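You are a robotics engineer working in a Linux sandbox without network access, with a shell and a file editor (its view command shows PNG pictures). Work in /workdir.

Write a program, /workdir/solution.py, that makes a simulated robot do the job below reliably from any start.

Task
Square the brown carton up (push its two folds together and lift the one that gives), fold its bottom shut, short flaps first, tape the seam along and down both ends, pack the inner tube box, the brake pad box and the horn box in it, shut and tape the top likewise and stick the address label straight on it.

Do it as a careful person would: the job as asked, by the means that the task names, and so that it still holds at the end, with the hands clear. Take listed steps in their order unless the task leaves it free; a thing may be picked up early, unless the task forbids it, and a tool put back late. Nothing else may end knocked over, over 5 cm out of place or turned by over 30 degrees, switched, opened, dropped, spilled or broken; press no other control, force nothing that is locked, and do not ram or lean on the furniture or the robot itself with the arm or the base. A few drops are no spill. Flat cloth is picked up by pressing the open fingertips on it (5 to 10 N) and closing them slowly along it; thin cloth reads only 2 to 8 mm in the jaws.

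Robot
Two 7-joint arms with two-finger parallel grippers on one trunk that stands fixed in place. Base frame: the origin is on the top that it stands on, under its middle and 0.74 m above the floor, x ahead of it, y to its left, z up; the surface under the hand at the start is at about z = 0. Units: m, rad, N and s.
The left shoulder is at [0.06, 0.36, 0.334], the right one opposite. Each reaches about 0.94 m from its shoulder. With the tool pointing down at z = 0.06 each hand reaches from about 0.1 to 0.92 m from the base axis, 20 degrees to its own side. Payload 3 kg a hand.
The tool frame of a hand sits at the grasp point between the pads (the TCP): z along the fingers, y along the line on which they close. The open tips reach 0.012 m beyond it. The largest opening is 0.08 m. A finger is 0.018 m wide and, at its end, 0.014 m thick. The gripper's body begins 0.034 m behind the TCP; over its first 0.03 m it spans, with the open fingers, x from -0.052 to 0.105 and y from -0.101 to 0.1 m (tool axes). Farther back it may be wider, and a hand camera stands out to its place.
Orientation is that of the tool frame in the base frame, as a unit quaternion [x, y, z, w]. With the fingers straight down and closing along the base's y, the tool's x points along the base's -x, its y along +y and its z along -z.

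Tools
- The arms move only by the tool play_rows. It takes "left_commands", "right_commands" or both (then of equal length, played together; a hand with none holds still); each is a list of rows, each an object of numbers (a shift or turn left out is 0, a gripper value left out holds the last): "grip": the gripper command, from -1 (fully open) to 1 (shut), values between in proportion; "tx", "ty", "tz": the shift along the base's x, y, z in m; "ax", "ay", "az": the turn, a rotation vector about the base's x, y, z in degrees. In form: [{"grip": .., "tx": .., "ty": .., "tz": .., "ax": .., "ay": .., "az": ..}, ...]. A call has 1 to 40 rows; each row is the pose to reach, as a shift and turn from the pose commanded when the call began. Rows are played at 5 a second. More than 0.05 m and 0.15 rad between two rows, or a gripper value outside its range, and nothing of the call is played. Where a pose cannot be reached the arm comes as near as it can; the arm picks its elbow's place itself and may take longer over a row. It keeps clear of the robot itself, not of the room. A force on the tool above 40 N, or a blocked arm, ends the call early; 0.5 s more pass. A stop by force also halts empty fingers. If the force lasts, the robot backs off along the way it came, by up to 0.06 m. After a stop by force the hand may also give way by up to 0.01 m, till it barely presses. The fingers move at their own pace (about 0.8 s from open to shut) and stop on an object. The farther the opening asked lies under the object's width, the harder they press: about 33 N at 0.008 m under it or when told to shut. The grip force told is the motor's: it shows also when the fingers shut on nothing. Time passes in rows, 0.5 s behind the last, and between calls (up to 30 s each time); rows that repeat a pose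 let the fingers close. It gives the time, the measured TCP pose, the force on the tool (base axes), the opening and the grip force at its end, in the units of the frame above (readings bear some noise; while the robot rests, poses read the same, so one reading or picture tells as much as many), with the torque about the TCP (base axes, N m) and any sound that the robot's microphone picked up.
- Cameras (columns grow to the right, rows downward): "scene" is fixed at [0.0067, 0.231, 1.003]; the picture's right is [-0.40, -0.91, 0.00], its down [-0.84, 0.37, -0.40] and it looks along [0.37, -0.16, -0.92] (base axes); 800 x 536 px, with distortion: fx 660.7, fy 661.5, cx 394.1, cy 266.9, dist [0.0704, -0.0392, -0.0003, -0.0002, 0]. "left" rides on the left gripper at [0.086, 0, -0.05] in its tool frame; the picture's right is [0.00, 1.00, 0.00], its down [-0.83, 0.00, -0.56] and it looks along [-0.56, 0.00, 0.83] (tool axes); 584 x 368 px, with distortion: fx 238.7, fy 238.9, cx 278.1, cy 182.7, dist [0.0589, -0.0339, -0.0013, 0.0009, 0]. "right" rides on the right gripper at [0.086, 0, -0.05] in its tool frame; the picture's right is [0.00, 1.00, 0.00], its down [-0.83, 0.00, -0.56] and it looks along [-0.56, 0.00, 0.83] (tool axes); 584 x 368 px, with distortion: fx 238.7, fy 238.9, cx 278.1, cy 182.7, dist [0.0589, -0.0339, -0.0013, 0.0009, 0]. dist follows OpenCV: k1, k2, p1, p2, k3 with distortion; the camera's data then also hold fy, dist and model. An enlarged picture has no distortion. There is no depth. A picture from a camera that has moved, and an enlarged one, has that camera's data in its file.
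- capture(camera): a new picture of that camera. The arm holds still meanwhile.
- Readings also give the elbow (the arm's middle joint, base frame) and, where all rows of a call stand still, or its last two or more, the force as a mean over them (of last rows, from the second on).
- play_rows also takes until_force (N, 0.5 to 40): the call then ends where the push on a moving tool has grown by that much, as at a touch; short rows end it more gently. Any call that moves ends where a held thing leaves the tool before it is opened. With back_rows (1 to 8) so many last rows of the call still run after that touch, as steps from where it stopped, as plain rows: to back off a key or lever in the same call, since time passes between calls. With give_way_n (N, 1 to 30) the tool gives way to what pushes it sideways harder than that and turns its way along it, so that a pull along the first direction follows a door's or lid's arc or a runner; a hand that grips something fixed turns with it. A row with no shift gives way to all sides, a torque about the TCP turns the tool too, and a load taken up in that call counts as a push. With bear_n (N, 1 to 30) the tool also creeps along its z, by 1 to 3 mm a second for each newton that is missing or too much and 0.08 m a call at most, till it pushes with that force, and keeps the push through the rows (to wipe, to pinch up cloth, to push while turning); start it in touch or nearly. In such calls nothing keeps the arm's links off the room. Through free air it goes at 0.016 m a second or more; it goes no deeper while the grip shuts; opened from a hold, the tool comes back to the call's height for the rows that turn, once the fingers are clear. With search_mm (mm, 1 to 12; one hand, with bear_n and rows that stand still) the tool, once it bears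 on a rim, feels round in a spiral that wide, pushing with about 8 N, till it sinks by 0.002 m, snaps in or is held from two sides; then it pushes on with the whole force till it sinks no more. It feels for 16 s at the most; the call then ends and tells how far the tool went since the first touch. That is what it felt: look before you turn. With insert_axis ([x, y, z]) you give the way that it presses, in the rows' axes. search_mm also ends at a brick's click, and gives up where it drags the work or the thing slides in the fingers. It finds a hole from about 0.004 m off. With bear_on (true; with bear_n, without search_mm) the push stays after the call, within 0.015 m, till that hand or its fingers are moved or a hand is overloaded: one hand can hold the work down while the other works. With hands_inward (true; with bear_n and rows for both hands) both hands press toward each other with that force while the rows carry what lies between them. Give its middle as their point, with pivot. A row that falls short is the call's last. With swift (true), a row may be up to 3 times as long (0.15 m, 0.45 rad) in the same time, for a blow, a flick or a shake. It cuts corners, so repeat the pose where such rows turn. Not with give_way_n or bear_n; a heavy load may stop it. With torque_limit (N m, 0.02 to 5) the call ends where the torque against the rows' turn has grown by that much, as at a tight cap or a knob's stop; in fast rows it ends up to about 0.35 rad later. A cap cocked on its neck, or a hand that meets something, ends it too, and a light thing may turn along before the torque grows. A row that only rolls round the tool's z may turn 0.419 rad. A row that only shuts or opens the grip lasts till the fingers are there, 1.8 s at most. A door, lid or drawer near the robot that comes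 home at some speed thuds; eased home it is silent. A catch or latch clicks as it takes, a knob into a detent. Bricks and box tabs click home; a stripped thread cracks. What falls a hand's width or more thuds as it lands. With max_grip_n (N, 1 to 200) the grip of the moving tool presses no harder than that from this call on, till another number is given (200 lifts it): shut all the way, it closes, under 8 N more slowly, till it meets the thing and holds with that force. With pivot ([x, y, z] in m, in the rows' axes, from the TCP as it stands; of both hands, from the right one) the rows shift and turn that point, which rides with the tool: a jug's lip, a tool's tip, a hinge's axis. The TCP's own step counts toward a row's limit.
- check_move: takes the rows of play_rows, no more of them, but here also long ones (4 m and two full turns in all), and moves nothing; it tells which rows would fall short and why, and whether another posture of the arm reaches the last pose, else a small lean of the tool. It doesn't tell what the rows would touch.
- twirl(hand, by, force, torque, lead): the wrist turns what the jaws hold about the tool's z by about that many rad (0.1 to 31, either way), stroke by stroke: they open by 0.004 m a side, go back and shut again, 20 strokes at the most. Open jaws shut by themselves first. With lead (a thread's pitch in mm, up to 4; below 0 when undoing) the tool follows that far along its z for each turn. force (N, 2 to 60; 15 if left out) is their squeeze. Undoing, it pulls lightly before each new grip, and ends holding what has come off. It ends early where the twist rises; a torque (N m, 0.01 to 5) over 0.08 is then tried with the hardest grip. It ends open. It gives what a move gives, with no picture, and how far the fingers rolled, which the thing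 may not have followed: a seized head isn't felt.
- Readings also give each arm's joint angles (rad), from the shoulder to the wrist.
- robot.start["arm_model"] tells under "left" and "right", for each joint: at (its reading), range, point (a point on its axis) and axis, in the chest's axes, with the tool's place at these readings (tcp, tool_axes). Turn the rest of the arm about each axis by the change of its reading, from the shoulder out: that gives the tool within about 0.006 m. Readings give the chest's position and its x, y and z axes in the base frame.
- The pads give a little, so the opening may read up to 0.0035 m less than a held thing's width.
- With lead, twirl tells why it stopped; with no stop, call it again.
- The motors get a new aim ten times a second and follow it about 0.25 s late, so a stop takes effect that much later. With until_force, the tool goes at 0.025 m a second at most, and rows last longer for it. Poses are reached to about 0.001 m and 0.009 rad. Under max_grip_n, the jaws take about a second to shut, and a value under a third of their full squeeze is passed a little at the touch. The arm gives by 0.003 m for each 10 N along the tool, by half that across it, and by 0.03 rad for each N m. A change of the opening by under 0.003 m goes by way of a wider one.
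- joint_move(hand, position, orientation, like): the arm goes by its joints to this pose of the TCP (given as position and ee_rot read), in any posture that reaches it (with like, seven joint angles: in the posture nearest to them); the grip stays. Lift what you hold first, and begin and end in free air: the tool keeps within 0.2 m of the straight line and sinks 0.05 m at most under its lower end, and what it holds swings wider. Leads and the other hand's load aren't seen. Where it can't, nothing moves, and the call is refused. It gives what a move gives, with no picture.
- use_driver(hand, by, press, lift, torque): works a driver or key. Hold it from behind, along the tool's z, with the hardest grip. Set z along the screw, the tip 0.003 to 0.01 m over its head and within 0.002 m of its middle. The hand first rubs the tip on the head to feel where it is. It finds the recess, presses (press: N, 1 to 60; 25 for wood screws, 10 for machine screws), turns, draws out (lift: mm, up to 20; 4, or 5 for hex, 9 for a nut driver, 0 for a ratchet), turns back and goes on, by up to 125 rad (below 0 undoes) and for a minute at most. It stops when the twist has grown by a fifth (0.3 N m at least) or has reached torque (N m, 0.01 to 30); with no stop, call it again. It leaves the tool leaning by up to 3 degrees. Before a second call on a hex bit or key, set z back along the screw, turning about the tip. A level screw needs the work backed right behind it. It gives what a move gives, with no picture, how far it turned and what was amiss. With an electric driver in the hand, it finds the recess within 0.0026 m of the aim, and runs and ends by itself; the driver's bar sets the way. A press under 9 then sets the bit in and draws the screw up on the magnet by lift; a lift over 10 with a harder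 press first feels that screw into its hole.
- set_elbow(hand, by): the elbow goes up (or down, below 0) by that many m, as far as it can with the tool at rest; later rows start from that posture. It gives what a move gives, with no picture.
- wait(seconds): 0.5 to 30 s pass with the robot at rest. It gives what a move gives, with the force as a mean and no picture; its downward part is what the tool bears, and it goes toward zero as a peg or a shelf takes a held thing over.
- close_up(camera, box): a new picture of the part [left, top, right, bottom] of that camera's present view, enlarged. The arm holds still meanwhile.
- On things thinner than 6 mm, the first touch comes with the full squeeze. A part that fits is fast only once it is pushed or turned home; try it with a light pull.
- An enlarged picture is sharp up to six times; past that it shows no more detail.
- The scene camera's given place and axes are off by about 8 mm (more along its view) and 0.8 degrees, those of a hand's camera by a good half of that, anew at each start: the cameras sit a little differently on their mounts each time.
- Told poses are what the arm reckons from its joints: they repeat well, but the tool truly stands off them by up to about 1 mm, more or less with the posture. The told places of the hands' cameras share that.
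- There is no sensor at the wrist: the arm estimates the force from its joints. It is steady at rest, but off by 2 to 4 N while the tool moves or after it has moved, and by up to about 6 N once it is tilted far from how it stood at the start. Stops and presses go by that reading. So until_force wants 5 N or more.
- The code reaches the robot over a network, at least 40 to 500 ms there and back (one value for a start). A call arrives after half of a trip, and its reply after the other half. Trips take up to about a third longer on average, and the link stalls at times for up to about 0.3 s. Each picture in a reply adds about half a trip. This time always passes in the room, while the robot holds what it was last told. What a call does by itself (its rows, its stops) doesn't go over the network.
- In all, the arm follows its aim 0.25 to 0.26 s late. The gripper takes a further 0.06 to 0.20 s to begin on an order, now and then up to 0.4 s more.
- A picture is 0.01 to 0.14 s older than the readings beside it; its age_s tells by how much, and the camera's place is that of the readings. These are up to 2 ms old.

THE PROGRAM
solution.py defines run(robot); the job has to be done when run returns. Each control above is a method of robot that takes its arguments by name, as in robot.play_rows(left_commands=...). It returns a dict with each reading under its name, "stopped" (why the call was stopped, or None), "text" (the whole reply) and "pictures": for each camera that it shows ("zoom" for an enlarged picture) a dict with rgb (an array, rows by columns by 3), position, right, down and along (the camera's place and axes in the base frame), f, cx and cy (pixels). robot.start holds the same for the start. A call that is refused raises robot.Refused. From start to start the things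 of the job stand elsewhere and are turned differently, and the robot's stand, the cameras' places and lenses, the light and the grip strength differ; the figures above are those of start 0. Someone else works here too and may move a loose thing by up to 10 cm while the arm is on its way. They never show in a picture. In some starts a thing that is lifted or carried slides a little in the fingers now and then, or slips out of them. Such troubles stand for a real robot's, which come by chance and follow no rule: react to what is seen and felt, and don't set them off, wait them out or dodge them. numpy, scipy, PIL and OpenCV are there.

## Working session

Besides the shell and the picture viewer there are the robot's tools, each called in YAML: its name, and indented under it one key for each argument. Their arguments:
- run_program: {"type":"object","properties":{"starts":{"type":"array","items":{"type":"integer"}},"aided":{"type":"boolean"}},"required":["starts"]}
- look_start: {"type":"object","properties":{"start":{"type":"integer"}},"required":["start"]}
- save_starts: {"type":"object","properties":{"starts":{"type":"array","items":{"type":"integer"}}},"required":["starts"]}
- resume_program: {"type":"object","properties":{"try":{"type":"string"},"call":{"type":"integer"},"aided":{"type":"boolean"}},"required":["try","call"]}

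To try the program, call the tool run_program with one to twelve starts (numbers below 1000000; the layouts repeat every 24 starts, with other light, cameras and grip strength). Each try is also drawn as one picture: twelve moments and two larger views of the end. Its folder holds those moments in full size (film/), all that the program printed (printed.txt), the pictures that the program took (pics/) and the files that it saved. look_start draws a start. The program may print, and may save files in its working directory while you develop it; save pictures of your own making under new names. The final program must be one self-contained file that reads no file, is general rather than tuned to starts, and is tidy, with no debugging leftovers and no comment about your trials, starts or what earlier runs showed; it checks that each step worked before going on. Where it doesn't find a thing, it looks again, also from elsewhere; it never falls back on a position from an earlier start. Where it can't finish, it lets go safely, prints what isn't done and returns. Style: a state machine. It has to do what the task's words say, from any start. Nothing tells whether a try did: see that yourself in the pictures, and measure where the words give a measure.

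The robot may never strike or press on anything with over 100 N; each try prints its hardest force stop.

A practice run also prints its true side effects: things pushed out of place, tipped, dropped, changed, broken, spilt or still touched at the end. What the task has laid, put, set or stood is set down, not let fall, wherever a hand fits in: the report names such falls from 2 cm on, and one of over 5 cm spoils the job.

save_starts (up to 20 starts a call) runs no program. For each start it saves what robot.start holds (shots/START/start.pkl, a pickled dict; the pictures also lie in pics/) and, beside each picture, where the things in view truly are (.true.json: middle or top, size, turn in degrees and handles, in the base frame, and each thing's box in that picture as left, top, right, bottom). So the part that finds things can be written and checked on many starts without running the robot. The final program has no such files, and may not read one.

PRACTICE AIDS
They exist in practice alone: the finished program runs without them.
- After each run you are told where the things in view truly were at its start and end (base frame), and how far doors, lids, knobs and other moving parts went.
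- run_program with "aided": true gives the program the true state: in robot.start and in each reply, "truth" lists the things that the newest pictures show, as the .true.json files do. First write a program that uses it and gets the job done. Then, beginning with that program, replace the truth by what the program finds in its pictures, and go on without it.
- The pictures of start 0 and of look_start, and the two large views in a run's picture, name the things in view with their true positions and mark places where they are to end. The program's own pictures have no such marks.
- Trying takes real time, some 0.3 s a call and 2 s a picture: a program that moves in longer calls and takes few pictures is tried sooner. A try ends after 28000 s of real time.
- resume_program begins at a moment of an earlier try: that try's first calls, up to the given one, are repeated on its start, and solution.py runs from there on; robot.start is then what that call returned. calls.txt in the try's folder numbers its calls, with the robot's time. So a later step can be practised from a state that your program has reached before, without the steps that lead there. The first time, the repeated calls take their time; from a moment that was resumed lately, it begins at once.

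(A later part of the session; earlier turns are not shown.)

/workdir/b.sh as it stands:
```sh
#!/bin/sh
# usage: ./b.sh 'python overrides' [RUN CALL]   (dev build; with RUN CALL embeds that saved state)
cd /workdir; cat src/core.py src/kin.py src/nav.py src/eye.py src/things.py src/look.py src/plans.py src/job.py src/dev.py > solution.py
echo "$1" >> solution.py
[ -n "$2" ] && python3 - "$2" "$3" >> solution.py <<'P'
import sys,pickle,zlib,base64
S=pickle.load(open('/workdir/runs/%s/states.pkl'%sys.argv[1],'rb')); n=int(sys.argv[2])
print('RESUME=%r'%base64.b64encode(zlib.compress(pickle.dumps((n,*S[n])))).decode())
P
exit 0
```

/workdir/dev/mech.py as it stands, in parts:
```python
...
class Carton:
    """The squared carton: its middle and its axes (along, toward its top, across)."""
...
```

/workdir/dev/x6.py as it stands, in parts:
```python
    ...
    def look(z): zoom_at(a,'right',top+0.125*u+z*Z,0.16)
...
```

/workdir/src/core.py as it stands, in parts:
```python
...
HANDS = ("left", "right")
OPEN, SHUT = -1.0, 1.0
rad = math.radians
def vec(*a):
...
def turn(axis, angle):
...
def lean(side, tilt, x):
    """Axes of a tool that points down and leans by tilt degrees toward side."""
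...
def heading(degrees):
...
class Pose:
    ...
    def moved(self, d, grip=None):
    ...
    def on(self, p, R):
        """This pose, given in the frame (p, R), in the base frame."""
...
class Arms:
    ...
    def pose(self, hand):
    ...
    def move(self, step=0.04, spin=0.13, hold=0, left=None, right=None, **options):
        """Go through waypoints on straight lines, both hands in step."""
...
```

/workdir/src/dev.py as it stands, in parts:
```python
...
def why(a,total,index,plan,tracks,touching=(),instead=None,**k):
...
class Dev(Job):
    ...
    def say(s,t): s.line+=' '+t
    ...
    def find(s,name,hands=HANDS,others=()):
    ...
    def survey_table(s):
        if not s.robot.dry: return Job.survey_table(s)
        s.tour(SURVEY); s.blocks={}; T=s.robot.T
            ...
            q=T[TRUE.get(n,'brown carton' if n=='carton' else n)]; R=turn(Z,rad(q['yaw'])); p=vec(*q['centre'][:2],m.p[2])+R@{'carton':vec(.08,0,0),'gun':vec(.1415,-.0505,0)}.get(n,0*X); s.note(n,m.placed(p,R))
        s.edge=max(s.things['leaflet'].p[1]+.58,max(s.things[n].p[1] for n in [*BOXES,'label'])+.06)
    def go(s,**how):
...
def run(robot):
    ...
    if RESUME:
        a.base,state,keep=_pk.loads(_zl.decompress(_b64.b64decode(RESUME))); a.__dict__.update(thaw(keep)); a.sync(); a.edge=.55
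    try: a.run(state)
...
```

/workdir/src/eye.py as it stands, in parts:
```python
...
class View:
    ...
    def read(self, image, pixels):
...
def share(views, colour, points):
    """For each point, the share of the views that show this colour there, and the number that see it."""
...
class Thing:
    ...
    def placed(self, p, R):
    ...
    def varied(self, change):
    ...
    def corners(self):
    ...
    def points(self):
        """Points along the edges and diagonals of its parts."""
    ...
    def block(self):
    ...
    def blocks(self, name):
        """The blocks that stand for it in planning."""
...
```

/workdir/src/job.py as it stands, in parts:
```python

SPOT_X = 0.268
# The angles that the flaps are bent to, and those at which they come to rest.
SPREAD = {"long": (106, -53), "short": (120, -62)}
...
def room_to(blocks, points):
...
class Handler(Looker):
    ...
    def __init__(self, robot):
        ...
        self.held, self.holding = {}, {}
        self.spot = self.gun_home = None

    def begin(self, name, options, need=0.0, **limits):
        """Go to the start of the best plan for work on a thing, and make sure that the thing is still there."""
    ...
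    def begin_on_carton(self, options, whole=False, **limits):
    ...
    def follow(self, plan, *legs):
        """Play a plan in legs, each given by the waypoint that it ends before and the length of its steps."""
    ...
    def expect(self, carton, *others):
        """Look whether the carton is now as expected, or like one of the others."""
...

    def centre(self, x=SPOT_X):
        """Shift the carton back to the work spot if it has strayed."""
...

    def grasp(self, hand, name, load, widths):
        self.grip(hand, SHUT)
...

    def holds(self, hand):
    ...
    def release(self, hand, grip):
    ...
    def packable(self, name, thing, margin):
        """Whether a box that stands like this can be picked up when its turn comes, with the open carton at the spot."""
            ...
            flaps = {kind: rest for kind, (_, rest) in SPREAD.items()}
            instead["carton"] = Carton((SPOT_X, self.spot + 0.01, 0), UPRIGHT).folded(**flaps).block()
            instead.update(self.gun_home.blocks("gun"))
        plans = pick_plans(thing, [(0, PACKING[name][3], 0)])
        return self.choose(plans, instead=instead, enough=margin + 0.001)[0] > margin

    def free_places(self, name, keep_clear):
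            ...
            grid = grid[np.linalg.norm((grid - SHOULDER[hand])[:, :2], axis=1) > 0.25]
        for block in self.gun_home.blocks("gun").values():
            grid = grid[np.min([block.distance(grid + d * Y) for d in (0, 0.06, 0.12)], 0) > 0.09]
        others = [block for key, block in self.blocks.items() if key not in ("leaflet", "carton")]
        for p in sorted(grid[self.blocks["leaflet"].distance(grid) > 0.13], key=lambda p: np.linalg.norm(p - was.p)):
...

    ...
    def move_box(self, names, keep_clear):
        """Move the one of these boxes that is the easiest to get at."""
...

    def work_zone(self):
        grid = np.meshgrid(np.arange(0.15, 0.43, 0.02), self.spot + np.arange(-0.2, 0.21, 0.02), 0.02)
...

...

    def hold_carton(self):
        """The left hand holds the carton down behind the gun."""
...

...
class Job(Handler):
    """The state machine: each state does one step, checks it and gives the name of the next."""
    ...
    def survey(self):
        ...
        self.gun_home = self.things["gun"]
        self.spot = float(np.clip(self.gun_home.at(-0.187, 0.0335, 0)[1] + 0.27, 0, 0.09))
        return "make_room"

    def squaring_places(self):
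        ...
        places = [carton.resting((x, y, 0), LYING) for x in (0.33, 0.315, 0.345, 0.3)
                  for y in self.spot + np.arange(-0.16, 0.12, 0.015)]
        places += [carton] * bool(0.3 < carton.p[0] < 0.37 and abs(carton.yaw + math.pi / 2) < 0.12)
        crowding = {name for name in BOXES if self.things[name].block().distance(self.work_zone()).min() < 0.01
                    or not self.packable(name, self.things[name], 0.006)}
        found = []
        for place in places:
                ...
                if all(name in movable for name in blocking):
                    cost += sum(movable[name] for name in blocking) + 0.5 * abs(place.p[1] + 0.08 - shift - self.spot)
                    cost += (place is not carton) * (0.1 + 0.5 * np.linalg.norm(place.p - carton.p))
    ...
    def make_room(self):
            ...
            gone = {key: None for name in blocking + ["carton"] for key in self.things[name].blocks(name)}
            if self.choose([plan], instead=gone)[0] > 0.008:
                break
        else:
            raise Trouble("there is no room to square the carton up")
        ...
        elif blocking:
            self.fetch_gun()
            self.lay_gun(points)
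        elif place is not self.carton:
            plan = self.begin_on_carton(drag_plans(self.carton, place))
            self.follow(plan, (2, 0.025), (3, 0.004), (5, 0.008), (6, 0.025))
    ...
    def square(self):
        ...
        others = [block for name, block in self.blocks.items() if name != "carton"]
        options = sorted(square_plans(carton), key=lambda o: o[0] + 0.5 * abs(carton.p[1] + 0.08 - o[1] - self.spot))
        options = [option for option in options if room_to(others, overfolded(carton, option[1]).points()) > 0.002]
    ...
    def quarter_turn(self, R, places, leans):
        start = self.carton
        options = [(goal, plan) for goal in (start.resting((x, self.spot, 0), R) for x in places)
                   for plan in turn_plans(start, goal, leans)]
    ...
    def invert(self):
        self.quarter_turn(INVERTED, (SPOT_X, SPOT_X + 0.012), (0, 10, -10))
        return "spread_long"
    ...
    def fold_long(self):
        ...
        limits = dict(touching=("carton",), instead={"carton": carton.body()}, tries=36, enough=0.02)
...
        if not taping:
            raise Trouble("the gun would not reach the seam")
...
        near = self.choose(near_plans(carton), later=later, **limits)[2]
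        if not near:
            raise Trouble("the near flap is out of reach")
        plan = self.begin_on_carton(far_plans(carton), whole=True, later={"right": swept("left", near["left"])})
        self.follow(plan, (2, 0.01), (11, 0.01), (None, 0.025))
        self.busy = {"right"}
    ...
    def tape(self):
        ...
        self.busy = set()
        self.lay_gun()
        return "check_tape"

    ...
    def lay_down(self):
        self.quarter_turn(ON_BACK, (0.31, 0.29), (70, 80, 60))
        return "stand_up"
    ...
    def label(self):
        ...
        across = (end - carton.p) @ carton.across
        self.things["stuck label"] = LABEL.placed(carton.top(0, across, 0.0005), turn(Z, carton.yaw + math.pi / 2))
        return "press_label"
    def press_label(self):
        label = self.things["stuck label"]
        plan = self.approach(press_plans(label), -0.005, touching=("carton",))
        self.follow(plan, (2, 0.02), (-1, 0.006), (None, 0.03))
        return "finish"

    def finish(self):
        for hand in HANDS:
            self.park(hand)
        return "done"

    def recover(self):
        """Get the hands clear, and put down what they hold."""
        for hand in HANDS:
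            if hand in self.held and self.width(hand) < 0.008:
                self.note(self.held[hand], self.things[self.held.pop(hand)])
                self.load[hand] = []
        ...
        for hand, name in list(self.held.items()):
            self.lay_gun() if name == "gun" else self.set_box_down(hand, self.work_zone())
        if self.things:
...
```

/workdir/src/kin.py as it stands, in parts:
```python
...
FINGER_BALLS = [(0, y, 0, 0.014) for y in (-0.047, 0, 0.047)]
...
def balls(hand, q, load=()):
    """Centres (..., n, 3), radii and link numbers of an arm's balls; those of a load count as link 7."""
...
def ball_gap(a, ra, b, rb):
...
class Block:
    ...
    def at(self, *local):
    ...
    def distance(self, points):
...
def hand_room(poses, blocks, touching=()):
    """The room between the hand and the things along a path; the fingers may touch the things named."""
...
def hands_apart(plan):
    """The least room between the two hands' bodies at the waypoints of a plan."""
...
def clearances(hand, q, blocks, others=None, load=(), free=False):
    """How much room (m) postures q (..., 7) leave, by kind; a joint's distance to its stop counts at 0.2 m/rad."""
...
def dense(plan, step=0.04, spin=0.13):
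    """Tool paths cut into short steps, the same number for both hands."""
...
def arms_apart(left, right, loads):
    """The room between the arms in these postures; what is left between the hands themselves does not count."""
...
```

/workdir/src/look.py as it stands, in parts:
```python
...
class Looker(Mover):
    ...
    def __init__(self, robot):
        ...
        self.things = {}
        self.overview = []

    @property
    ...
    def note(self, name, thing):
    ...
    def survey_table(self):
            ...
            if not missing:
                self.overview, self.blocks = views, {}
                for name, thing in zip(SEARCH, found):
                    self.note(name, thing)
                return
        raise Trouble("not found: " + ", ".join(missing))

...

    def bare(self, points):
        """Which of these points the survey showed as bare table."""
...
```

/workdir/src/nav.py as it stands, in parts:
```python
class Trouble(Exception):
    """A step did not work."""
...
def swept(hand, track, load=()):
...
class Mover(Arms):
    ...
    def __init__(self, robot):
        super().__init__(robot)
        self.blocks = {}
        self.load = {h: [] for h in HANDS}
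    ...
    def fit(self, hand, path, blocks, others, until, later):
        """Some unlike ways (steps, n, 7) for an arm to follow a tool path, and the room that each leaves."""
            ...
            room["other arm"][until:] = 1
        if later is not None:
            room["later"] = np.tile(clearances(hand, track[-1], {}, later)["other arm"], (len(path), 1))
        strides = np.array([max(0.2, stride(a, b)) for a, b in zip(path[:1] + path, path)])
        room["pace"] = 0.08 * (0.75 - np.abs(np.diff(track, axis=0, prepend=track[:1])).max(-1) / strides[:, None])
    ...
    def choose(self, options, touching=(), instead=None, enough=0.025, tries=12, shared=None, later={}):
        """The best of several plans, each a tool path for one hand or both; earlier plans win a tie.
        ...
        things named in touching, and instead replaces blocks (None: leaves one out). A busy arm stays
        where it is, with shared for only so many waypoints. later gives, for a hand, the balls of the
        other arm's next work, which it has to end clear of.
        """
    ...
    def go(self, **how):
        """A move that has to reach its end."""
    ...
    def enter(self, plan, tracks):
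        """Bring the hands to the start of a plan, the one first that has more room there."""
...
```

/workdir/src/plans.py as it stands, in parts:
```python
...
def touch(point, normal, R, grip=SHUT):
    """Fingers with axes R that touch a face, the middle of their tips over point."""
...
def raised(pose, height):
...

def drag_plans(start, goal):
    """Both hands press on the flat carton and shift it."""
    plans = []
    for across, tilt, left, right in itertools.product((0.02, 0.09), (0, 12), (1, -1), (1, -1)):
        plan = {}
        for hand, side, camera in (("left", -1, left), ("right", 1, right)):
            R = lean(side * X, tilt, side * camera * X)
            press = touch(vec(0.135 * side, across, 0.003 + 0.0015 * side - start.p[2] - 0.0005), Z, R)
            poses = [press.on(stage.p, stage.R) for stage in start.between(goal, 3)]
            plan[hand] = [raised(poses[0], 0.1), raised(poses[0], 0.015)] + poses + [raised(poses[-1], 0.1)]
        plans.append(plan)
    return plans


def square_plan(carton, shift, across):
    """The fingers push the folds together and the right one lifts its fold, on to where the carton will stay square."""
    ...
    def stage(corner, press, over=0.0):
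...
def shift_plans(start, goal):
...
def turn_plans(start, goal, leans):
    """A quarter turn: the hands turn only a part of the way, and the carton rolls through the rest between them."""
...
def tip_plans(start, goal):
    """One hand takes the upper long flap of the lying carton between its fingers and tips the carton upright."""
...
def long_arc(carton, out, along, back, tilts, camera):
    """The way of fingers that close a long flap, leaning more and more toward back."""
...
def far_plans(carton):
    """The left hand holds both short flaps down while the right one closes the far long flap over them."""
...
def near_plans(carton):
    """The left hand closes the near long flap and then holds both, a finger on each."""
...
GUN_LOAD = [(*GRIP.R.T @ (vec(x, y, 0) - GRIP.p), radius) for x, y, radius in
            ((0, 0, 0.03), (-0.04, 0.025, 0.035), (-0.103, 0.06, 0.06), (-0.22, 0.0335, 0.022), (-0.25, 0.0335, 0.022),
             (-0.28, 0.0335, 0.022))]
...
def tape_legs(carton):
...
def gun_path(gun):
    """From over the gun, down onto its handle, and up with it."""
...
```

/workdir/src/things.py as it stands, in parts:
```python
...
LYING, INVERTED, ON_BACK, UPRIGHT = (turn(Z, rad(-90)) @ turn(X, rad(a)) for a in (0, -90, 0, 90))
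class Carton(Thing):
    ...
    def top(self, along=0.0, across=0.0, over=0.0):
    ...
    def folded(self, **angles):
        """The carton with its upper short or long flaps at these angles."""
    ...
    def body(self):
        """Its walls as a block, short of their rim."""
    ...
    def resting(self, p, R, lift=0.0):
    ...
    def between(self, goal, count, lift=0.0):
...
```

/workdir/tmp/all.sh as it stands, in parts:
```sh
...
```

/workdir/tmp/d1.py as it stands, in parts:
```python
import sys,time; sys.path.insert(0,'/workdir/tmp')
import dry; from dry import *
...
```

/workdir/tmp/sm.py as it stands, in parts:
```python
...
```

```bash
cd /workdir; cat > tmp/d7.py <<'E'
import sys; sys.path.insert(0,'/workdir/tmp')
from d1 import *
a=job(12); a.blocks={}; a.note('leaflet',LEAFLET.placed((.475+.095,0,0),LYING))
for spot in (0,.045,.09):
  s='%.3f'%spot
  for x in (.25,.265,.28,.295,.31):
    c=Carton((SPOT_X,spot,0),INVERTED).folded(short=90,long=90); goal=c.resting((x,spot,0),ON_BACK); P=turn_plans(c,goal,(70,80,60,90))
    r,p,t=a.choose(P,touching=('carton',),tries=20,enough=.02); s+=' | %.3f lay %3.0f#%s'%(x,max(-99,r*1e3),P.index(p) if p else '')
    P=tip_plans(goal,goal.resting((SPOT_X,spot,0),UPRIGHT)); r,p,t=a.choose(P,touching=('carton',),tries=20,enough=.02); s+=' tip %3.0f'%max(-99,r*1e3)
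  print(s)
E
python3 tmp/d7.py; grep -n "def carry" -A22 dev/mech.py | head -60; grep -n "carry\|tip(" dev/x7.py
```

```text
0.000 | 0.250 lay   2#3 tip  20 | 0.265 lay   8#3 tip  20 | 0.280 lay  11#2 tip  -6 | 0.295 lay  14#2 tip -44 | 0.310 lay  17#1 tip -83
0.045 | 0.250 lay -13#5 tip  20 | 0.265 lay  -8#3 tip  20 | 0.280 lay   2#3 tip  -6 | 0.295 lay   9#3 tip -44 | 0.310 lay  12#2 tip -83
0.090 | 0.250 lay -15#5 tip  20 | 0.265 lay -12#4 tip  20 | 0.280 lay  -8#4 tip  -6 | 0.295 lay  -2#3 tip -44 | 0.310 lay   4#3 tip -83
51:    def carry_plan(self, start, goal, lean, tilt, reach):
52-        """Paths of both hands that clamp the end walls and give the carton a quarter turn.
53-
54-        The hands turn only a part of the way; it rolls through the rest on the table, between the fingertips.
55-        """
56-        point = (start.R[2] + goal.R[2]) * (0, *reach)
57-        back = -goal.R @ start.R[2]
58-        landing = [goal.rolled(back, angle) for angle in (25, 17, 8, 0)]
59-        air = start.between(landing[0], 5, 0.015)
60-        up = start.R.T @ turn(np.cross(Z, start.R @ goal.R[2]), rad(lean)) @ Z
61-        plan = {}
62-        for hand in HANDS:
63-            out = X * np.sign(start.R[1, 0] * SHOULDER[hand][1])
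64-            R = tool(-out * math.cos(rad(tilt)) - up * math.sin(rad(tilt)), -up)
65-            poses = []
66-            for stage, turned in zip([start] + air + landing, [start] + air + landing[:1] * 4):
67-                axes = turned.R @ R
68-                poses.append(Pose(stage.at(point + (HALF[0] - 0.003) * out) - axes @ vec(-0.009, 0, 0.012), axes, SHUT))
69-            first, last = poses[0].moved(start.R @ out * 0.02, SHUT), poses[-1].moved(goal.R @ out * 0.015, SHUT)
70-            plan[hand] = [first.moved(0.06 * Z, SHUT), first] + poses + [last, last.moved(0.06 * Z, SHUT)]
71-        return plan
72-
73:    def carry(self, goals, leans):
74-        start = self.carton
75-        options = [(goal, self.carry_plan(start, goal, lean, tilt, (h, 0.05)))
76-                   for goal in goals for lean in leans for tilt in (70, 80) for h in (0.025, 0.015)]
77-        for hand in HANDS:
78-            self.grip(hand, SHUT)
79-        del self.blocks["carton"]
80-        plans = [plan for _, plan in options]
81-        room, plan, tracks = self.choose(plans, tries=20, enough=0.024)
82-        why(self, room, plans.index(plan), plan, tracks)
83-        self.blocks["carton"] = start.body()
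84-        self.enter(plan, tracks)
85-        part = lambda a, b: {h: w[a:b] for h, w in plan.items()}
86-        self.move(**part(1, 2), hold=2); cstate(self, 'near')
87-        self.move(**part(2, 3), step=0.006, hold=3); cstate(self, 'clamp')
88-        self.move(**part(3, 4), step=0.01, hold=2); cstate(self, 'lift')
89-        self.move(**part(4, -6), step=0.02, spin=0.08, hold=2); cstate(self, 'turned'); snap(self)
90-        self.move(**part(-6, -5), step=0.006, hold=2); cstate(self, 'down')
91-        self.move(**part(-5, -2), step=0.008, hold=2); cstate(self, 'rolled')
92-        self.move(**part(-2, -1), step=0.006); cstate(self, 'off')
93-        self.move(**part(-1, None))
94-        self.carton = options[plans.index(plan)][0]
95-        self.blocks["carton"] = self.carton.body()
13:    a.carry([a.carton.standing((x,0),R1) for x in (.29,.31)],(70,80,60)); snap(a)
```

```bash
cd /workdir
python3 - <<'E'
s=open('src/job.py').read()
s=s.replace("SPOT_X = 0.268\n","SPOT = vec(0.268, 0, 0)\nWORK_ZONE = np.stack(np.meshgrid(np.arange(0.15, 0.43, 0.02), np.arange(-0.225, 0.22, 0.02), 0.02), -1).reshape(-1, 3)\n")
s=s.replace("self.spot = self.gun_home = None","self.gun_home = None")
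a=s.index("    def centre(self"); b=s.index("    def grasp(self")
s=s[:a]+'''    def centre(self, spot=SPOT):
        """Shift the carton to the spot if it is not there."""
        carton = self.carton
        turned = carton.yaw + math.pi / 2
        if abs(carton.p[0] - spot[0]) > 0.012 or abs(carton.p[1] - spot[1]) > 0.025 or abs(turned) > 0.07:
            goal = carton.resting(spot, turn(Z, -turned) @ carton.R)
            self.follow(self.begin_on_carton(shift_plans(carton, goal)), (2, 0.02), (3, 0.006), (-1, 0.008), (None, 0.03))
            self.expect(goal)

'''+s[b:]
s=s.replace("Carton((SPOT_X, self.spot + 0.01, 0), UPRIGHT)","Carton(SPOT + 0.015 * Y, UPRIGHT)")
s=s.replace('''            instead.update(self.gun_home.blocks("gun"))
''','')
s=s.replace('''        for block in self.gun_home.blocks("gun").values():
            grid = grid[np.min([block.distance(grid + d * Y) for d in (0, 0.06, 0.12)], 0) > 0.09]
''','''        for block in self.gun_home.blocks("gun").values():
            grid = grid[np.min([block.distance(grid + d * Y) for d in (0, 0.06, 0.12, 0.18)], 0) > 0.09]
''')
s=s.replace('''                if place.block().distance(keep_clear).min() > 0.025 and room_to(others, points) > 0.045 \\
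                        and self.bare((1.5 * points[::7] - 0.5 * p) * (1, 1, 0)).mean() > 0.9:
''','''                if place.block().distance(keep_clear).min() > 0.02 and room_to(others, points) > 0.045 and self.on_table(points):
''')
a=s.index("    def work_zone(self"); b=s.index("    def hold_carton(self")
s=s[:a]+'''    def gun_in_reach(self, gun, margin):
        """Whether the right hand can pick the gun up from there."""
        return self.choose([{"right": gun_path(gun)}], gun.solids, gun.blocks("gun"), margin + 0.001)[0] > margin

    def fetch_gun(self, hands=("right",)):
        """Pick the gun up by its handle; gives the hand."""
        gun = self.find("gun", ("right",))
        (hand, path), = self.begin("gun", [{h: gun_path(gun)} for h in hands], touching=gun.solids, enough=0.006).items()
        self.go(**{hand: path[1]}, step=0.02, hold=1)
        self.grasp(hand, "gun", GUN_LOAD, (0.012, 0.028))
        self.go(**{hand: path[2]}, step=0.01)
        self.go(**{hand: path[3]}, step=0.02)
        self.holds(hand)
        return hand

    def gun_places(self, keep_clear):
        """Free places for the gun that leave these points clear, those nearest to its first place first."""
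        shifts = itertools.product(np.arange(-0.024, 0.13, 0.012), np.arange(0.024, -0.25, -0.012))
        taken = np.concatenate([thing.points() for name, thing in self.things.items() if name != "gun"] + [keep_clear])
        for shift in sorted(shifts, key=np.linalg.norm):
            place = self.gun_home.varied((*shift, 0))
            if room_to(place.blocks("gun").values(), taken) > 0.012 and self.on_table(place.points()):
                yield place

    def lay_gun(self, hand, keep_clear=WORK_ZONE):
        """Lay the gun down, if it can be within the span that counts as its own place."""
        for home in (True, False):
            places = [place for place in self.gun_places(keep_clear) if self.at_home(place, 0.035) == home]
            places = [place for place in places if hand == "right" or self.gun_in_reach(place, 0.012)][:80]
            plans = [{hand: [pose.moved(0) for pose in gun_path(place)[::-1]]} for place in places]
            room, plan, tracks = self.choose(plans, enough=0.012, tries=80)
            if room > (0.002 if keep_clear is NOTHING else 0.008):
                self.enter(plan, tracks)
                self.follow(plan, (2, 0.02))
                self.move(**{hand: plan[hand][2]}, step=0.006, hold=1)
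                self.release(hand, OPEN)
                self.note("gun", places[plans.index(plan)])
                return self.go(**{hand: plan[hand][3]})
        raise Trouble("there is no free place for the gun")

    def at_home(self, gun, reach):
        middles = [thing.at(-0.14, 0.05, 0) for thing in (gun, self.gun_home)]
        return np.linalg.norm(middles[0] - middles[1]) < reach and abs(gun.yaw - self.gun_home.yaw) < 0.4

    def move_gun(self, keep_clear):
        hand = self.fetch_gun(HANDS[::-1])
        self.lay_gun(hand, keep_clear if hand == "right" else NOTHING)

'''+s[b:]
s=s.replace("# The angles that the flaps are bent","NOTHING = np.zeros((0, 3))\n# The angles that the flaps are bent")
s=s.replace('''        self.spot = float(np.clip(self.gun_home.at(-0.187, 0.0335, 0)[1] + 0.27, 0, 0.09))
''','')
s=s.replace("for y in self.spot + np.arange(-0.16, 0.12, 0.015)]","for y in np.arange(-0.18, 0.17, 0.015)]")
s=s.replace('''        crowding = {name for name in BOXES if self.things[name].block().distance(self.work_zone()).min() < 0.01
                    or not self.packable(name, self.things[name], 0.006)}
''','''        crowding = {name for name in movable if room_to(self.things[name].blocks(name).values(), WORK_ZONE) < 0.004}
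        crowding |= {name for name in BOXES if not self.packable(name, self.things[name], 0.006)}
        crowding |= {"gun"} - set() if not self.gun_in_reach(self.things["gun"], 0.005) else set()
'''.replace('{"gun"} - set() if not self.gun_in_reach(self.things["gun"], 0.005) else set()','set() if self.gun_in_reach(self.things["gun"], 0.005) else {"gun"}'))
s=s.replace(" - shift - self.spot)"," - shift)").replace(" - o[1] - self.spot)"," - o[1])")
s=s.replace('''            self.fetch_gun()
            self.lay_gun(points)
''','''            self.move_gun(np.concatenate([points, WORK_ZONE]))
''')
s=s.replace("self.work_zone()","WORK_ZONE")
s=s.replace("start.resting((x, self.spot, 0), R) for x in places","start.resting(x * X, R) for x in places")
s=s.replace("self.quarter_turn(INVERTED, (SPOT_X, SPOT_X + 0.012), (0, 10, -10))","self.quarter_turn(INVERTED, SPOT[:1], (0, 10, 20, -10))")
s=s.replace("self.quarter_turn(ON_BACK, (0.31, 0.29), (70, 80, 60))","self.quarter_turn(ON_BACK, (0.29, 0.31), (70, 80, 60))")
s=s.replace('''        start = self.carton
        goal = start.resting((SPOT_X, self.spot, 0), UPRIGHT)
''','''        if self.choose(tip_plans(self.carton, self.carton.resting(SPOT, UPRIGHT)), ("carton",))[0] < 0.012:
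            self.centre(0.26 * X)
        start, goal = self.carton, self.carton.resting(SPOT, UPRIGHT)
''')
s=s.replace('''        self.lay_gun()
        return "check_tape"''','''        self.lay_gun("right", NOTHING if self.carton.end else WORK_ZONE)
        return "check_tape"''')
s=s.replace('''        self.follow(plan, (2, 0.02), (-1, 0.006), (None, 0.03))
        return "finish"
''','''        self.follow(plan, (2, 0.02), (-1, 0.006), (None, 0.03))
        return "put_back"

    def put_back(self):
        """Bring the gun back to its own place, from which the carton may have to give way."""
        if self.at_home(self.find("gun", ("right",)), 0.043):
            return "finish"
        self.centre(vec(0.29, max(self.gun_home.at(-0.187, 0.0335, 0)[1] + 0.27, self.carton.p[1]), 0))
        self.move_gun(NOTHING)
        if not self.at_home(self.things["gun"], 0.043):
            raise Trouble("the gun is not back in its place")
        return "put_back"
''')
s=s.replace('self.lay_gun() if name == "gun"','self.lay_gun(hand) if name == "gun"')
s=s.replace('''        self.things["stuck label"] = ''','''        self.stuck = ''').replace('label = self.things["stuck label"]','label = self.stuck')
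# joint choice of the far and near flap's postures
s=s.replace('''        later = {"left": swept("right", taping["right"][:10], GUN_LOAD)}
        near = self.choose(near_plans(carton), later=later, **limits)[2]
        if not near:
            raise Trouble("the near flap is out of reach")
        plan = self.begin_on_carton(far_plans(carton), whole=True, later={"right": swept("left", near["left"])})
''','''        later = {"left": [swept("right", taping["right"][:10], GUN_LOAD)]}
        ways = sorted((self.choose([plan], later=later, **limits) for plan in near_plans(carton)), key=lambda way: -way[0])
        near = [swept("left", tracks["left"]) for room, _, tracks in ways[:8] if tracks and room > ways[0][0] - 0.009]
        plan = self.begin_on_carton(far_plans(carton), whole=True, later={"right": near}, enough=0.02)
''')
open('src/job.py','w').write(s)
s=open('src/nav.py').read()
s=s.replace('''        if later is not None:
            room["later"] = np.tile(clearances(hand, track[-1], {}, later)["other arm"], (len(path), 1))
''','''        if later:
            ends = np.max([clearances(hand, track[-1], {}, way)["other arm"] for way in later], 0)
            room["later"] = np.tile(ends, (len(path), 1))
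''')
s=s.replace('''later gives, for a hand, the balls of the
        other arm's next work, which it has to end clear of.''','''later gives, for a hand, the balls of some
        ways for the other arm's next work; it has to end clear of one of them.''')
open('src/nav.py','w').write(s)
s=open('src/look.py').read()
a=s.index("    def bare(self")
s=s[:a]+'''    def measure_table(self, views):
        """Find the table's two ends: where, beyond the outermost things, its colour ends."""
        ys = np.concatenate([thing.corners()[:, 1] for thing in self.things.values()])
        for k, (first, step) in enumerate(((ys.min(), -0.01), (ys.max(), 0.01))):
            outward = first + step * np.arange(2, 40)
            taken, count = share(views, "not table", np.stack(np.meshgrid(np.arange(0.15, 0.5, 0.01), outward, 0), -1)[:, :, 0])
            bare = ((taken < 0.3) & (count > 0)).mean(1) > 0.6
            self.ends[k] = outward[np.append(bare[:-1], False).argmin()] - step

    def on_table(self, points):
        return self.ends[0] + 0.035 < points[:, 1].min() and points[:, 1].max() < self.ends[1] - 0.025
'''
s=s.replace("        self.overview = []\n","        self.ends = [0.0, 0.0]\n").replace("self.overview, self.blocks = views, {}","self.blocks = {}").replace('''                    self.note(name, thing)
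                return
''','''                    self.note(name, thing)
                return self.measure_table(views)
''')
open('src/look.py','w').write(s)
s=open('src/dev.py').read()
import re
s=re.sub(r"    def bare\(s,p\).*\n","",s)
s=s.replace("s.edge=max(s.things['leaflet'].p[1]+.58,max(s.things[n].p[1] for n in [*BOXES,'label'])+.06)","e=max(s.things['leaflet'].p[1]+.58,max(s.things[n].p[1] for n in [*BOXES,'label'])+.08); s.ends=[e-1.2,e]")
s=s.replace("'spot',","'ends','stuck',").replace("; a.edge=.55","")
s=s.replace("if not s.robot.dry: return Job.survey_table(s)","if not s.robot.dry: Job.survey_table(s); return s.say('ends%s'%(100*np.array(s.ends)))")
open('src/dev.py','w').write(s)
E
grep -n "spot" src/job.py | head; ./b.sh ''; time tmp/all.sh 1 2 5 6 10 11 ;python3 tmp/sm.py 7 1 2 5 6 10 11
```

```text
51:    def centre(self, spot=SPOT):
52:        """Shift the carton to the spot if it is not there."""
55:        if abs(carton.p[0] - spot[0]) > 0.012 or abs(carton.p[1] - spot[1]) > 0.025 or abs(turned) > 0.07:
56:            goal = carton.resting(spot, turn(Z, -turned) @ carton.R)
91:        """Whether a box that stands like this can be picked up when its turn comes, with the open carton at the spot."""
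== 1 moves ['l-brak', 'l-inne', 'l-gun'] | end: CRASH RuntimeError('no recovery') 
    35 make_room 6 |l other arm 25@3/7 at gun roll 5
    133 tape -12 |r other arm -12@0/7 at gun roll 5
    tape: it is out of reach
== 2 moves ['r-horn', 'r-inne'] | end: 356 finish:
    123 tape 5 |r joints 5@3/7 at gun roll 5
    295 tape 6 |r other arm 7@2/7 at gun roll 5
== 5 moves ['r-inne', 'r-brak', 'l-gun', 'r-gun', 'r-inne'] | end: CRASH RuntimeError('no recovery') 
    45 make_room 6 |l other arm 20@0/7 at gun roll 5
    61 make_room 6 |r joints 15@3/7 at gun roll 5
    165 tape 6 |r joints 16@3/7 at gun roll 5
    341 tape -4 |r joints -4@3/7 at gun roll 5
    tape: it is out of reach
== 6 moves ['r-horn', 'r-inne', 'r-gun'] | end: CRASH RuntimeError('no recovery') 
    44 make_room 6 |r joints 20@3/7 at carton 4
    make_room: it is out of reach
== 10 moves ['l-horn', 'r-gun'] | end: CRASH RuntimeError('no recovery') 
    26 make_room 6 |r joints 37@3/7 at gun roll 5
    39 make_room -8 apart 166 arms 23 |l joints 14@0/14 |r self 37@10/14 at leaflet -3
    make_room: it is out of reach
== 11 moves ['r-inne', 'l-gun', 'r-gun'] | end: CRASH RuntimeError('no recovery') 
    26 make_room 6 |l other arm 35@0/7 at gun roll 5
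    42 make_room 6 |r joints 12@0/7 at gun roll 5
    make_room: there is no free place for the gun
real	2m27.653s
user	4m25.677s
sys	0m2.252s
```

```bash
cd /workdir; python3 - <<'E'
s=open('src/plans.py').read()
a=s.index('def drag_plans('); b=s.index('def square_plan(')
s=s[:a]+'''def drag_plans(start, goal):
    """Open fingertips press on the flat carton and shift it."""
    stages, plans = start.between(goal, 3), []
    for along, across, tilt, way in itertools.product((0, 0.07, -0.07), (0, 0.07), (0, 20), range(0, 360, 45)):
        press = touch(vec(along, across, 0.004 - start.p[2]), Z, lean(heading(way), tilt, -heading(way)), OPEN)
        poses = [press.on(stage.p, stage.R) for stage in stages]
        plans += [{hand: [raised(poses[0], 0.07), raised(poses[0], 0.015)] + poses + [raised(poses[-1], 0.07)]}
                  for hand in HANDS]
    return plans


'''+s[b:]
open('src/plans.py','w').write(s)
s=open('src/job.py').read()
s=s.replace('''    def fetch_gun(self, hands=("right",)):
        """Pick the gun up by its handle; gives the hand."""
        gun = self.find("gun", ("right",))
        (hand, path), = self.begin("gun", [{h: gun_path(gun)} for h in hands], touching=gun.solids, enough=0.006).items()
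''','''    def fetch_gun(self, hand):
        gun = self.things["gun"]
        path = self.begin("gun", [{hand: gun_path(gun)}], -0.005, touching=gun.solids)[hand]
''').replace('''        self.go(**{hand: path[3]}, step=0.02)
        self.holds(hand)
        return hand
''','''        self.go(**{hand: path[3]}, step=0.02)
        self.holds(hand)
''')
a=s.index('    def lay_gun(self'); b=s.index('    def at_home(self')
s=s[:a]+'''    def lay_gun(self, hand, keep_clear=None):
        """Lay the gun down: in its own place if it can be, or with points to keep clear, where it is easy to pick up."""
        places = list(self.gun_places(NOTHING if keep_clear is None else keep_clear))
        near = [place for place in places if keep_clear is None and self.at_home(place, 0.035)]
        if hand == "left":
            places = list(itertools.islice((place for place in places if self.gun_in_reach(place, 0.014)), 30))
        for group, need, enough in ((near, 0.002, 0.012), (places[:150], 0.002, 0.015)):
            plans = [{hand: [pose.moved(0) for pose in gun_path(place)[::-1]]} for place in group]
            room, plan, tracks = self.choose(plans, enough=enough, tries=150)
            if room > need:
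                self.enter(plan, tracks)
                self.follow(plan, (2, 0.02))
                self.move(**{hand: plan[hand][2]}, step=0.006, hold=1)
                self.release(hand, OPEN)
                self.note("gun", group[plans.index(plan)])
                return self.go(**{hand: plan[hand][3]})
        raise Trouble("there is no free place for the gun")

'''.replace("for group, need, enough in ((near, 0.002, 0.012), (places[:150], 0.002, 0.015)):","for group, enough in ((near, 0.012), (places[:150], 0.015)):").replace("room > need","room > 0.002")+s[b:]
s=s.replace('''    def move_gun(self, keep_clear):
        hand = self.fetch_gun(HANDS[::-1])
        self.lay_gun(hand, keep_clear if hand == "right" else NOTHING)
''','''    def move_gun(self, keep_clear=None):
        """Where the gun lies too near the right arm's base, the left hand brings it within reach."""
        hand = "right" if self.gun_in_reach(self.find("gun", ("right",)), 0.002) else "left"
        self.fetch_gun(hand)
        self.lay_gun(hand, keep_clear if hand == "right" or keep_clear is None else NOTHING)
''')
s=s.replace('self.move_gun(NOTHING)','self.move_gun()').replace('self.lay_gun("right", NOTHING if self.carton.end else WORK_ZONE)','self.lay_gun("right", None if self.carton.end else WORK_ZONE)').replace('self.lay_gun(hand) if name','self.lay_gun(hand, WORK_ZONE) if name')
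s=s.replace('''        self.fetch_gun()
        legs''','''        self.find("gun", ("right",))
        self.fetch_gun("right")
        legs''')
s=s.replace('self.gun_in_reach(self.things["gun"], 0.005)','self.gun_in_reach(self.things["gun"], 0.009)')
s=s.replace('''            if self.choose([plan], instead=gone)[0] > 0.008:
                break
''','''            keep_clear = np.concatenate([points, WORK_ZONE])
            if self.choose([plan], instead=gone)[0] > 0.008 and ("gun" not in blocking or any(self.gun_places(keep_clear))):
                break
''').replace("self.move_box(boxes, np.concatenate([points, WORK_ZONE]))","self.move_box(boxes, keep_clear)").replace("self.move_gun(np.concatenate([points, WORK_ZONE]))","self.move_gun(keep_clear)")
s=s.replace("plan = self.begin_on_carton(drag_plans(self.carton, place))","plan = self.begin_on_carton(drag_plans(self.carton, place), tries=200)")
s=s.replace('''        taping = self.choose([{"right": sum(tape_legs(carton).values(), [])}], shared=1, **limits)[2]
        if not taping:
            raise Trouble("the gun would not reach the seam")
        later = {"left": [swept("right", taping["right"][:10], GUN_LOAD)]}
''','''        gun_ways = [self.choose([{"right": path}], GUN.solids, limits["instead"])[2]
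                    for path in (gun_path(self.things["gun"]), sum(tape_legs(carton).values(), []))]
        if not all(gun_ways):
            raise Trouble("the gun is out of reach")
        later = {"left": [swept("right", np.concatenate([way["right"][:10] for way in gun_ways]), GUN_LOAD)]}
''')
open('src/job.py','w').write(s)
E
./b.sh ''; time tmp/all.sh 1 5 6 10 11 23 ;python3 tmp/sm.py 7 1 5 6 10 11 23
```

```text
== 1 moves ['l-brak', 'l-inne', 'l-gun'] | end: 363 finish:
    117 fold_long -0 apart 57 arms 5 |l pole 49@3/21 |r self 29@7/21; -0 |l other arm -0@16/18
    133 tape 2 |r self 39@36/37
== 5 moves ['r-inne', 'r-brak', 'l-gun', 'r-gun'] | end: CRASH RuntimeError('no recovery') 
    140 fold_long -11 apart 57 arms -8 |l pole 49@3/21 |r self 34@7/21
    fold_long: it is out of reach
== 6 moves ['r-horn', 'r-inne', 'r-gun'] | end: CRASH RuntimeError('no recovery') 
    348 label -18 |l joints -18@12/13
    label: it is out of reach
== 10 moves ['l-horn', 'r-gun'] | end: 349 finish:
== 11 moves ['r-inne', 'l-gun', 'r-gun'] | end: 404 finish:
    122 fold_long 2 |l other arm 2@17/18
    139 tape 5 |r leaflet 30@28/37
    174 lay_down 6 apart 190 arms 107 |l joints 11@22/24 |r leaflet 6@3/24
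    311 tape -5 |r leaflet -5@30/37
== 23 moves ['l-brak', 'l-horn', 'r-gun'] | end: 392 finish:
    116 fold_long 2 |l other arm 13@17/18
    134 tape 2 |r self 44@23/37
real	2m46.595s
user	5m25.927s
sys	0m1.741s
```

```bash
cd /workdir; cat > tmp/d9.py <<'E'
import sys; sys.path.insert(0,'/workdir/tmp')
from d1 import *
a=job(12); a.blocks={}; a.note('leaflet',LEAFLET.placed((.5+.095,0,0),LYING))
c=Carton(SPOT,UPRIGHT).folded(long=-53,short=60); v=c.across; B={**a.blocks,'carton':c.body()}
def tracks(hand,path,load=[]):
    a.load[hand]=load; t,m=a.fit(hand,dense({hand:path})[hand],B,None,999,None); a.load[hand]=[]
    return [(m[i],t[:,i]) for i in range(len(m)) if m[i]>.012] if t is not None else []
def gapq(l,r,load=[]): return arms_apart(l[:,None],r[None],{'left':[],'right':load}).min()
T=tracks('right',sum(tape_legs(c).values(), []),GUN_LOAD); print('tape',[round(m*1e3) for m,_ in T])
guns=[GUN.placed((x+.187,y-.0335,.029),np.eye(3)) for x,y in ((.29,-.35),(.32,-.35),(.35,-.35),(.30,-.43),(.30,-.5))]
G=[tracks('right',gun_path(g),GUN_LOAD) for g in guns]
F=[]
for tilt,aside,along in itertools.product((25,40,50),(0,-25,25,50),(-.04,-.06,-.08)):
    far=long_arc(c,v,along,turn(Z,rad(aside))@v,(-4,tilt),1); P={'left':far_plans(c)[0]['left'],'right':far[:1]+far[:-1]+[raised(far[-1],-.007)]*2}
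    D=dense(P); lim=min(3*min(hand_room(D['right'],B,('carton',)).values()),1.5*hands_apart(P))
    tl,ml=a.fit('left',D['left'],B,None,999,None); tr,mr=a.fit('right',D['right'],B,None,999,None)
    if tr is None: continue
    room=np.minimum(np.minimum(arms_apart(tl[:,:,None],tr[:,None],a.load).min(0),ml[:,None]),mr[None]).max(0)
    F+=[(min(room[i],lim),(tilt,aside,along),tr[-1,i]) for i in range(len(mr)) if min(room[i],lim)>.012]
print('far',len(F),max(f[0] for f in F)); FQ=np.array([f[2] for f in F]); FB=balls('right',FQ,FINGER_BALLS)
out=[]
for cam,along,aside,tilts in itertools.product((-1,1),(.075,.055),(-70,-50,-30,30,50),((-15,10),(-15,25),(-4,25),(-15,35))):
    near=long_arc(c,-v,along,turn(Z,rad(aside))@-v,tilts,cam); path=near+[near[-1].moved(d,OPEN) for d in (0,.033*v,.033*v-.0075*Z)]
    lim=3*min(hand_room(path,B,('carton',)).values())
    for m,t in tracks('left',path):
        cl,r,k=balls('left',t); cl=cl[:,k>0].reshape(-1,3); r=np.tile(r[k>0],len(t))
        fr=np.minimum(ball_gap(FB[0],FB[1],cl,r)-.01,[f[0] for f in F]); i=fr.argmax()
        tp=max(min(mm,gapq(t[-1:],q[:10],GUN_LOAD)) for mm,q in T); gs=[max([min(mm,gapq(t[-1:],q,GUN_LOAD)) for mm,q in g]+[-.099]) for g in G]
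        out.append((min(m,lim,fr[i],tp),'%s own %.0f far %.0f %s tape %.0f gun %s'%((cam,along,aside,tilts),1e3*min(m,lim),1e3*fr[i],F[i][1],1e3*tp,np.array(gs)*1e3),t[-1].round(2).tolist()))
seen=set()
for o in sorted(out,key=lambda o:-o[0]):
    if o[1][:25] not in seen and len(seen)<12: seen.add(o[1][:25]); print(o[1],o[2])
E
time python3 tmp/d9.py
```

```text
tape [44, 43, 40, 39, 38, 20, 20]
far 6 0.020858952858050714
(-1, 0.075, 30, (-15, 10)) own 32 far 21 (50, 50, -0.04) tape 33 gun [-58.  -2.  25.  -7.  24.] [-1.15, -0.06, 2.31, 2.42, -0.2, 0.71, -1.3]
(-1, 0.075, 30, (-15, 25)) own 42 far 21 (50, 50, -0.04) tape 44 gun [-92.   0.  25.  -7.  24.] [-0.86, -0.15, 2.1, 2.37, -0.41, 0.82, -1.08]
(-1, 0.075, 30, (-4, 25)) own 28 far 21 (50, 50, -0.04) tape 44 gun [-92.   0.  25.  -7.  24.] [-0.84, -0.15, 2.08, 2.37, -0.41, 0.82, -1.08]
(-1, 0.075, 30, (-15, 35)) own 46 far 21 (50, 50, -0.04) tape 44 gun [-70.   1.  25.  19.  24.] [2.36, 0.24, -1.07, 2.34, -0.49, 0.91, -0.98]
(-1, 0.075, 50, (-15, 10)) own 22 far 21 (50, 50, -0.04) tape 27 gun [-49.  -7.  25. -15.  24.] [1.6, 0.07, -0.44, 2.37, -0.18, 0.79, -0.98]
(-1, 0.075, 50, (-15, 25)) own 22 far 21 (50, 50, -0.04) tape 33 gun [-95. -20.  17. -30.  24.] [1.61, 0.15, -0.37, 2.26, -0.38, 1.01, -0.79]
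(-1, 0.075, 50, (-15, 35)) own 22 far 21 (50, 50, -0.04) tape 33 gun [-89. -13.  15. -19.  24.] [2.42, 0.49, -1.17, 2.2, -0.09, 1.07, -1.0]
(-1, 0.055, 30, (-15, 10)) own 35 far 21 (50, 50, -0.04) tape 22 gun [-51.  15.  25.   6.  24.] [-0.69, 0.03, 1.83, 2.48, -0.32, 0.72, -1.24]
(-1, 0.055, 30, (-15, 25)) own 44 far 21 (50, 50, -0.04) tape 44 gun [-99.  17.  29.  -2.  24.] [-0.72, -0.08, 1.94, 2.43, -0.5, 0.83, -1.03]
(-1, 0.055, 30, (-15, 35)) own 44 far 21 (50, 50, -0.04) tape 44 gun [-66.  17.  32.  19.  24.] [-0.77, -0.15, 2.05, 2.39, -0.59, 0.92, -0.92]
(-1, 0.055, 50, (-15, 25)) own 25 far 21 (50, 50, -0.04) tape 42 gun [-92.  -8.  25. -18.  24.] [-0.69, -0.26, 1.9, 2.34, -0.16, 0.94, -0.96]
(-1, 0.055, 50, (-15, 35)) own 25 far 21 (50, 50, -0.04) tape 44 gun [-89.  -2.  25. -10.  24.] [-0.73, -0.37, 1.98, 2.27, -0.21, 1.06, -0.91]
real	0m13.606s
user	0m13.662s
sys	0m0.140s
```

```bash
cd /workdir; cat > tmp/d10.py <<'E'
import sys; sys.path.insert(0,'/workdir/tmp')
from d1 import *
a=job(12); a.blocks={}; a.note('leaflet',LEAFLET.placed((.48+.095,0,0),LYING))
c=Carton(SPOT,UPRIGHT).folded(long=-53,short=60); v=c.across; lim=dict(touching=('carton',),instead={'carton':c.body()},enough=.05)
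near=long_arc(c,-v,.055,turn(Z,rad(30))@-v,(-15,35),-1); path=near+[near[-1].moved(d,OPEN) for d in (0,.033*v,.033*v-.0075*Z)]
t=a.choose([{'left':path}],**lim)[2]['left']; later={'right':[swept('left',t)]}; out=[]
for lt,tilts,aside,along in itertools.product((0,10,-10),((-4,40),(-4,50),(10,50),(-15,45)),(0,25,50,70),(-.02,-.04,-.06)):
    press = Pose(c.top(0, -0.055, -0.006), lean(-v,lt,-v), OPEN)
    left = [raised(press, height) for height in (0.08, 0, 0, 0, 0, 0, 0, 0.01, 0.01, 0.02, 0.02, 0.11)]
    far=long_arc(c,v,along,turn(Z,rad(aside))@v,tilts,1); P={'left':left,'right':far[:1]+far[:-1]+[raised(far[-1],-.007)]*2}
    r,p,t=a.choose([P],later=later,**lim)
    if p: out.append((r,(lt,tilts,aside,along),why(a,min(r,.0148),0,p,t,**lim)))
for o in sorted(out,key=lambda o:-o[0])[:12]: print('%.0f'%(o[0]*1e3),o[1],o[2][6:])
E
time python3 tmp/d10.py; grep -n "def far\|def shut\|def long" -A28 dev/flaps.py | sed -n 1,70p
```

```text
47 (10, (10, 50), 25, -0.06) apart 65 arms 48 |l joints 51@2/20 |r self 47@0/20
43 (10, (10, 50), 25, -0.04) apart 57 arms 47 |l joints 51@2/20 |r self 44@0/20
42 (10, (10, 50), 50, -0.06) apart 34 arms 46 |l joints 51@2/20 |r self 42@15/20
41 (10, (-4, 50), 50, -0.06) apart 34 arms 49 |l joints 51@2/20 |r self 41@15/20
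36 (0, (10, 50), 50, -0.06) apart 30 arms 36 |l pole 50@2/20 |r self 36@15/20
33 (0, (10, 50), 25, -0.04) apart 48 arms 39 |l pole 50@2/20 |r self 33@12/20
32 (0, (10, 50), 25, -0.06) apart 57 arms 32 |l pole 50@2/20 |r self 36@15/20
32 (10, (-4, 50), 25, -0.04) apart 57 arms 32 |l joints 51@2/20 |r self 37@6/20
31 (10, (-4, 50), 25, -0.06) apart 65 arms 40 |l joints 51@2/20 |r self 31@6/20
31 (10, (-4, 40), 25, -0.06) apart 52 arms 31 |l joints 51@2/20 |r self 31@6/20
29 (10, (-15, 45), 50, -0.06) apart 30 arms 29 |l joints 51@2/20 |r self 40@15/20
27 (0, (10, 50), 25, -0.02) apart 39 arms 32 |l pole 50@2/20 |r self 39@15/20
79:    def long_arc(self, out, along, back, tilt, camera):
80-        angles = (-75, -45, -25, 0, 20, 40, 60, 75, 88)
81-        arc = [on_flap(self.hinge("long", out) + along * self.axes()[0], out, a, np.interp(a, (0, 60), (0.066, 0.054)),
82-                       lean(back, np.interp(a, (-20, 70), (-4, tilt)), camera * back)) for a in angles]
83-        arc[0] = arc[0].moved(0.01 * out + 0.01 * Z, SHUT)
84-        return [arc[0].moved(0.08 * Z, SHUT)] + arc
85-
86:    def far_flap(self):
87-        u, v = self.axes()
88-        options = []
89-        for x, tilt, heading, along in itertools.product((-v,), (40, 50), (0, -25, 25), (-0.04, -0.06)):
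90-            press = Pose(self.carton.p + (HALF[1] - 0.006) * Z - 0.055 * v, tool(-Z, x), OPEN)
91-            far = self.long_arc(v, along, turn(Z, rad(heading)) @ v, tilt, 1)
92-            left = [press.moved(0.09 * Z, OPEN)] + [press] * 6 + [press.moved(0.01 * Z)] * 2 + [press.moved(0.02 * Z)] * 2
93-            options.append({"left": left + [press.moved(0.11 * Z)], "right": far[:1] + far[:-1] + [far[-1].moved(-0.008 * Z)]})
94-        return self.work(options, enough=0.024)
95-
96-    def near_flap(self):
97-        u, v = self.axes()
98-        options = []
99-        for tilt, heading, along, camera in ((10, -30, 0.065, -1), (20, -35, 0.07, -1), (25, 30, 0.055, -1), (10, 30, 0.055, -1),
100-                                             (25, 30, 0.055, 1), (10, 30, 0.055, 1), (10, -50, 0.07, 1), (25, 50, 0.06, 1)):
101-            near = self.long_arc(-v, along, turn(Z, rad(heading)) @ -v, tilt, camera)
102-            options.append({"left": near + [near[-1].moved(0, OPEN), near[-1].moved(0.033 * v, OPEN)]})
103-        return self.work(options, enough=0.024)
real	0m14.660s
user	0m14.450s
sys	0m0.400s
```

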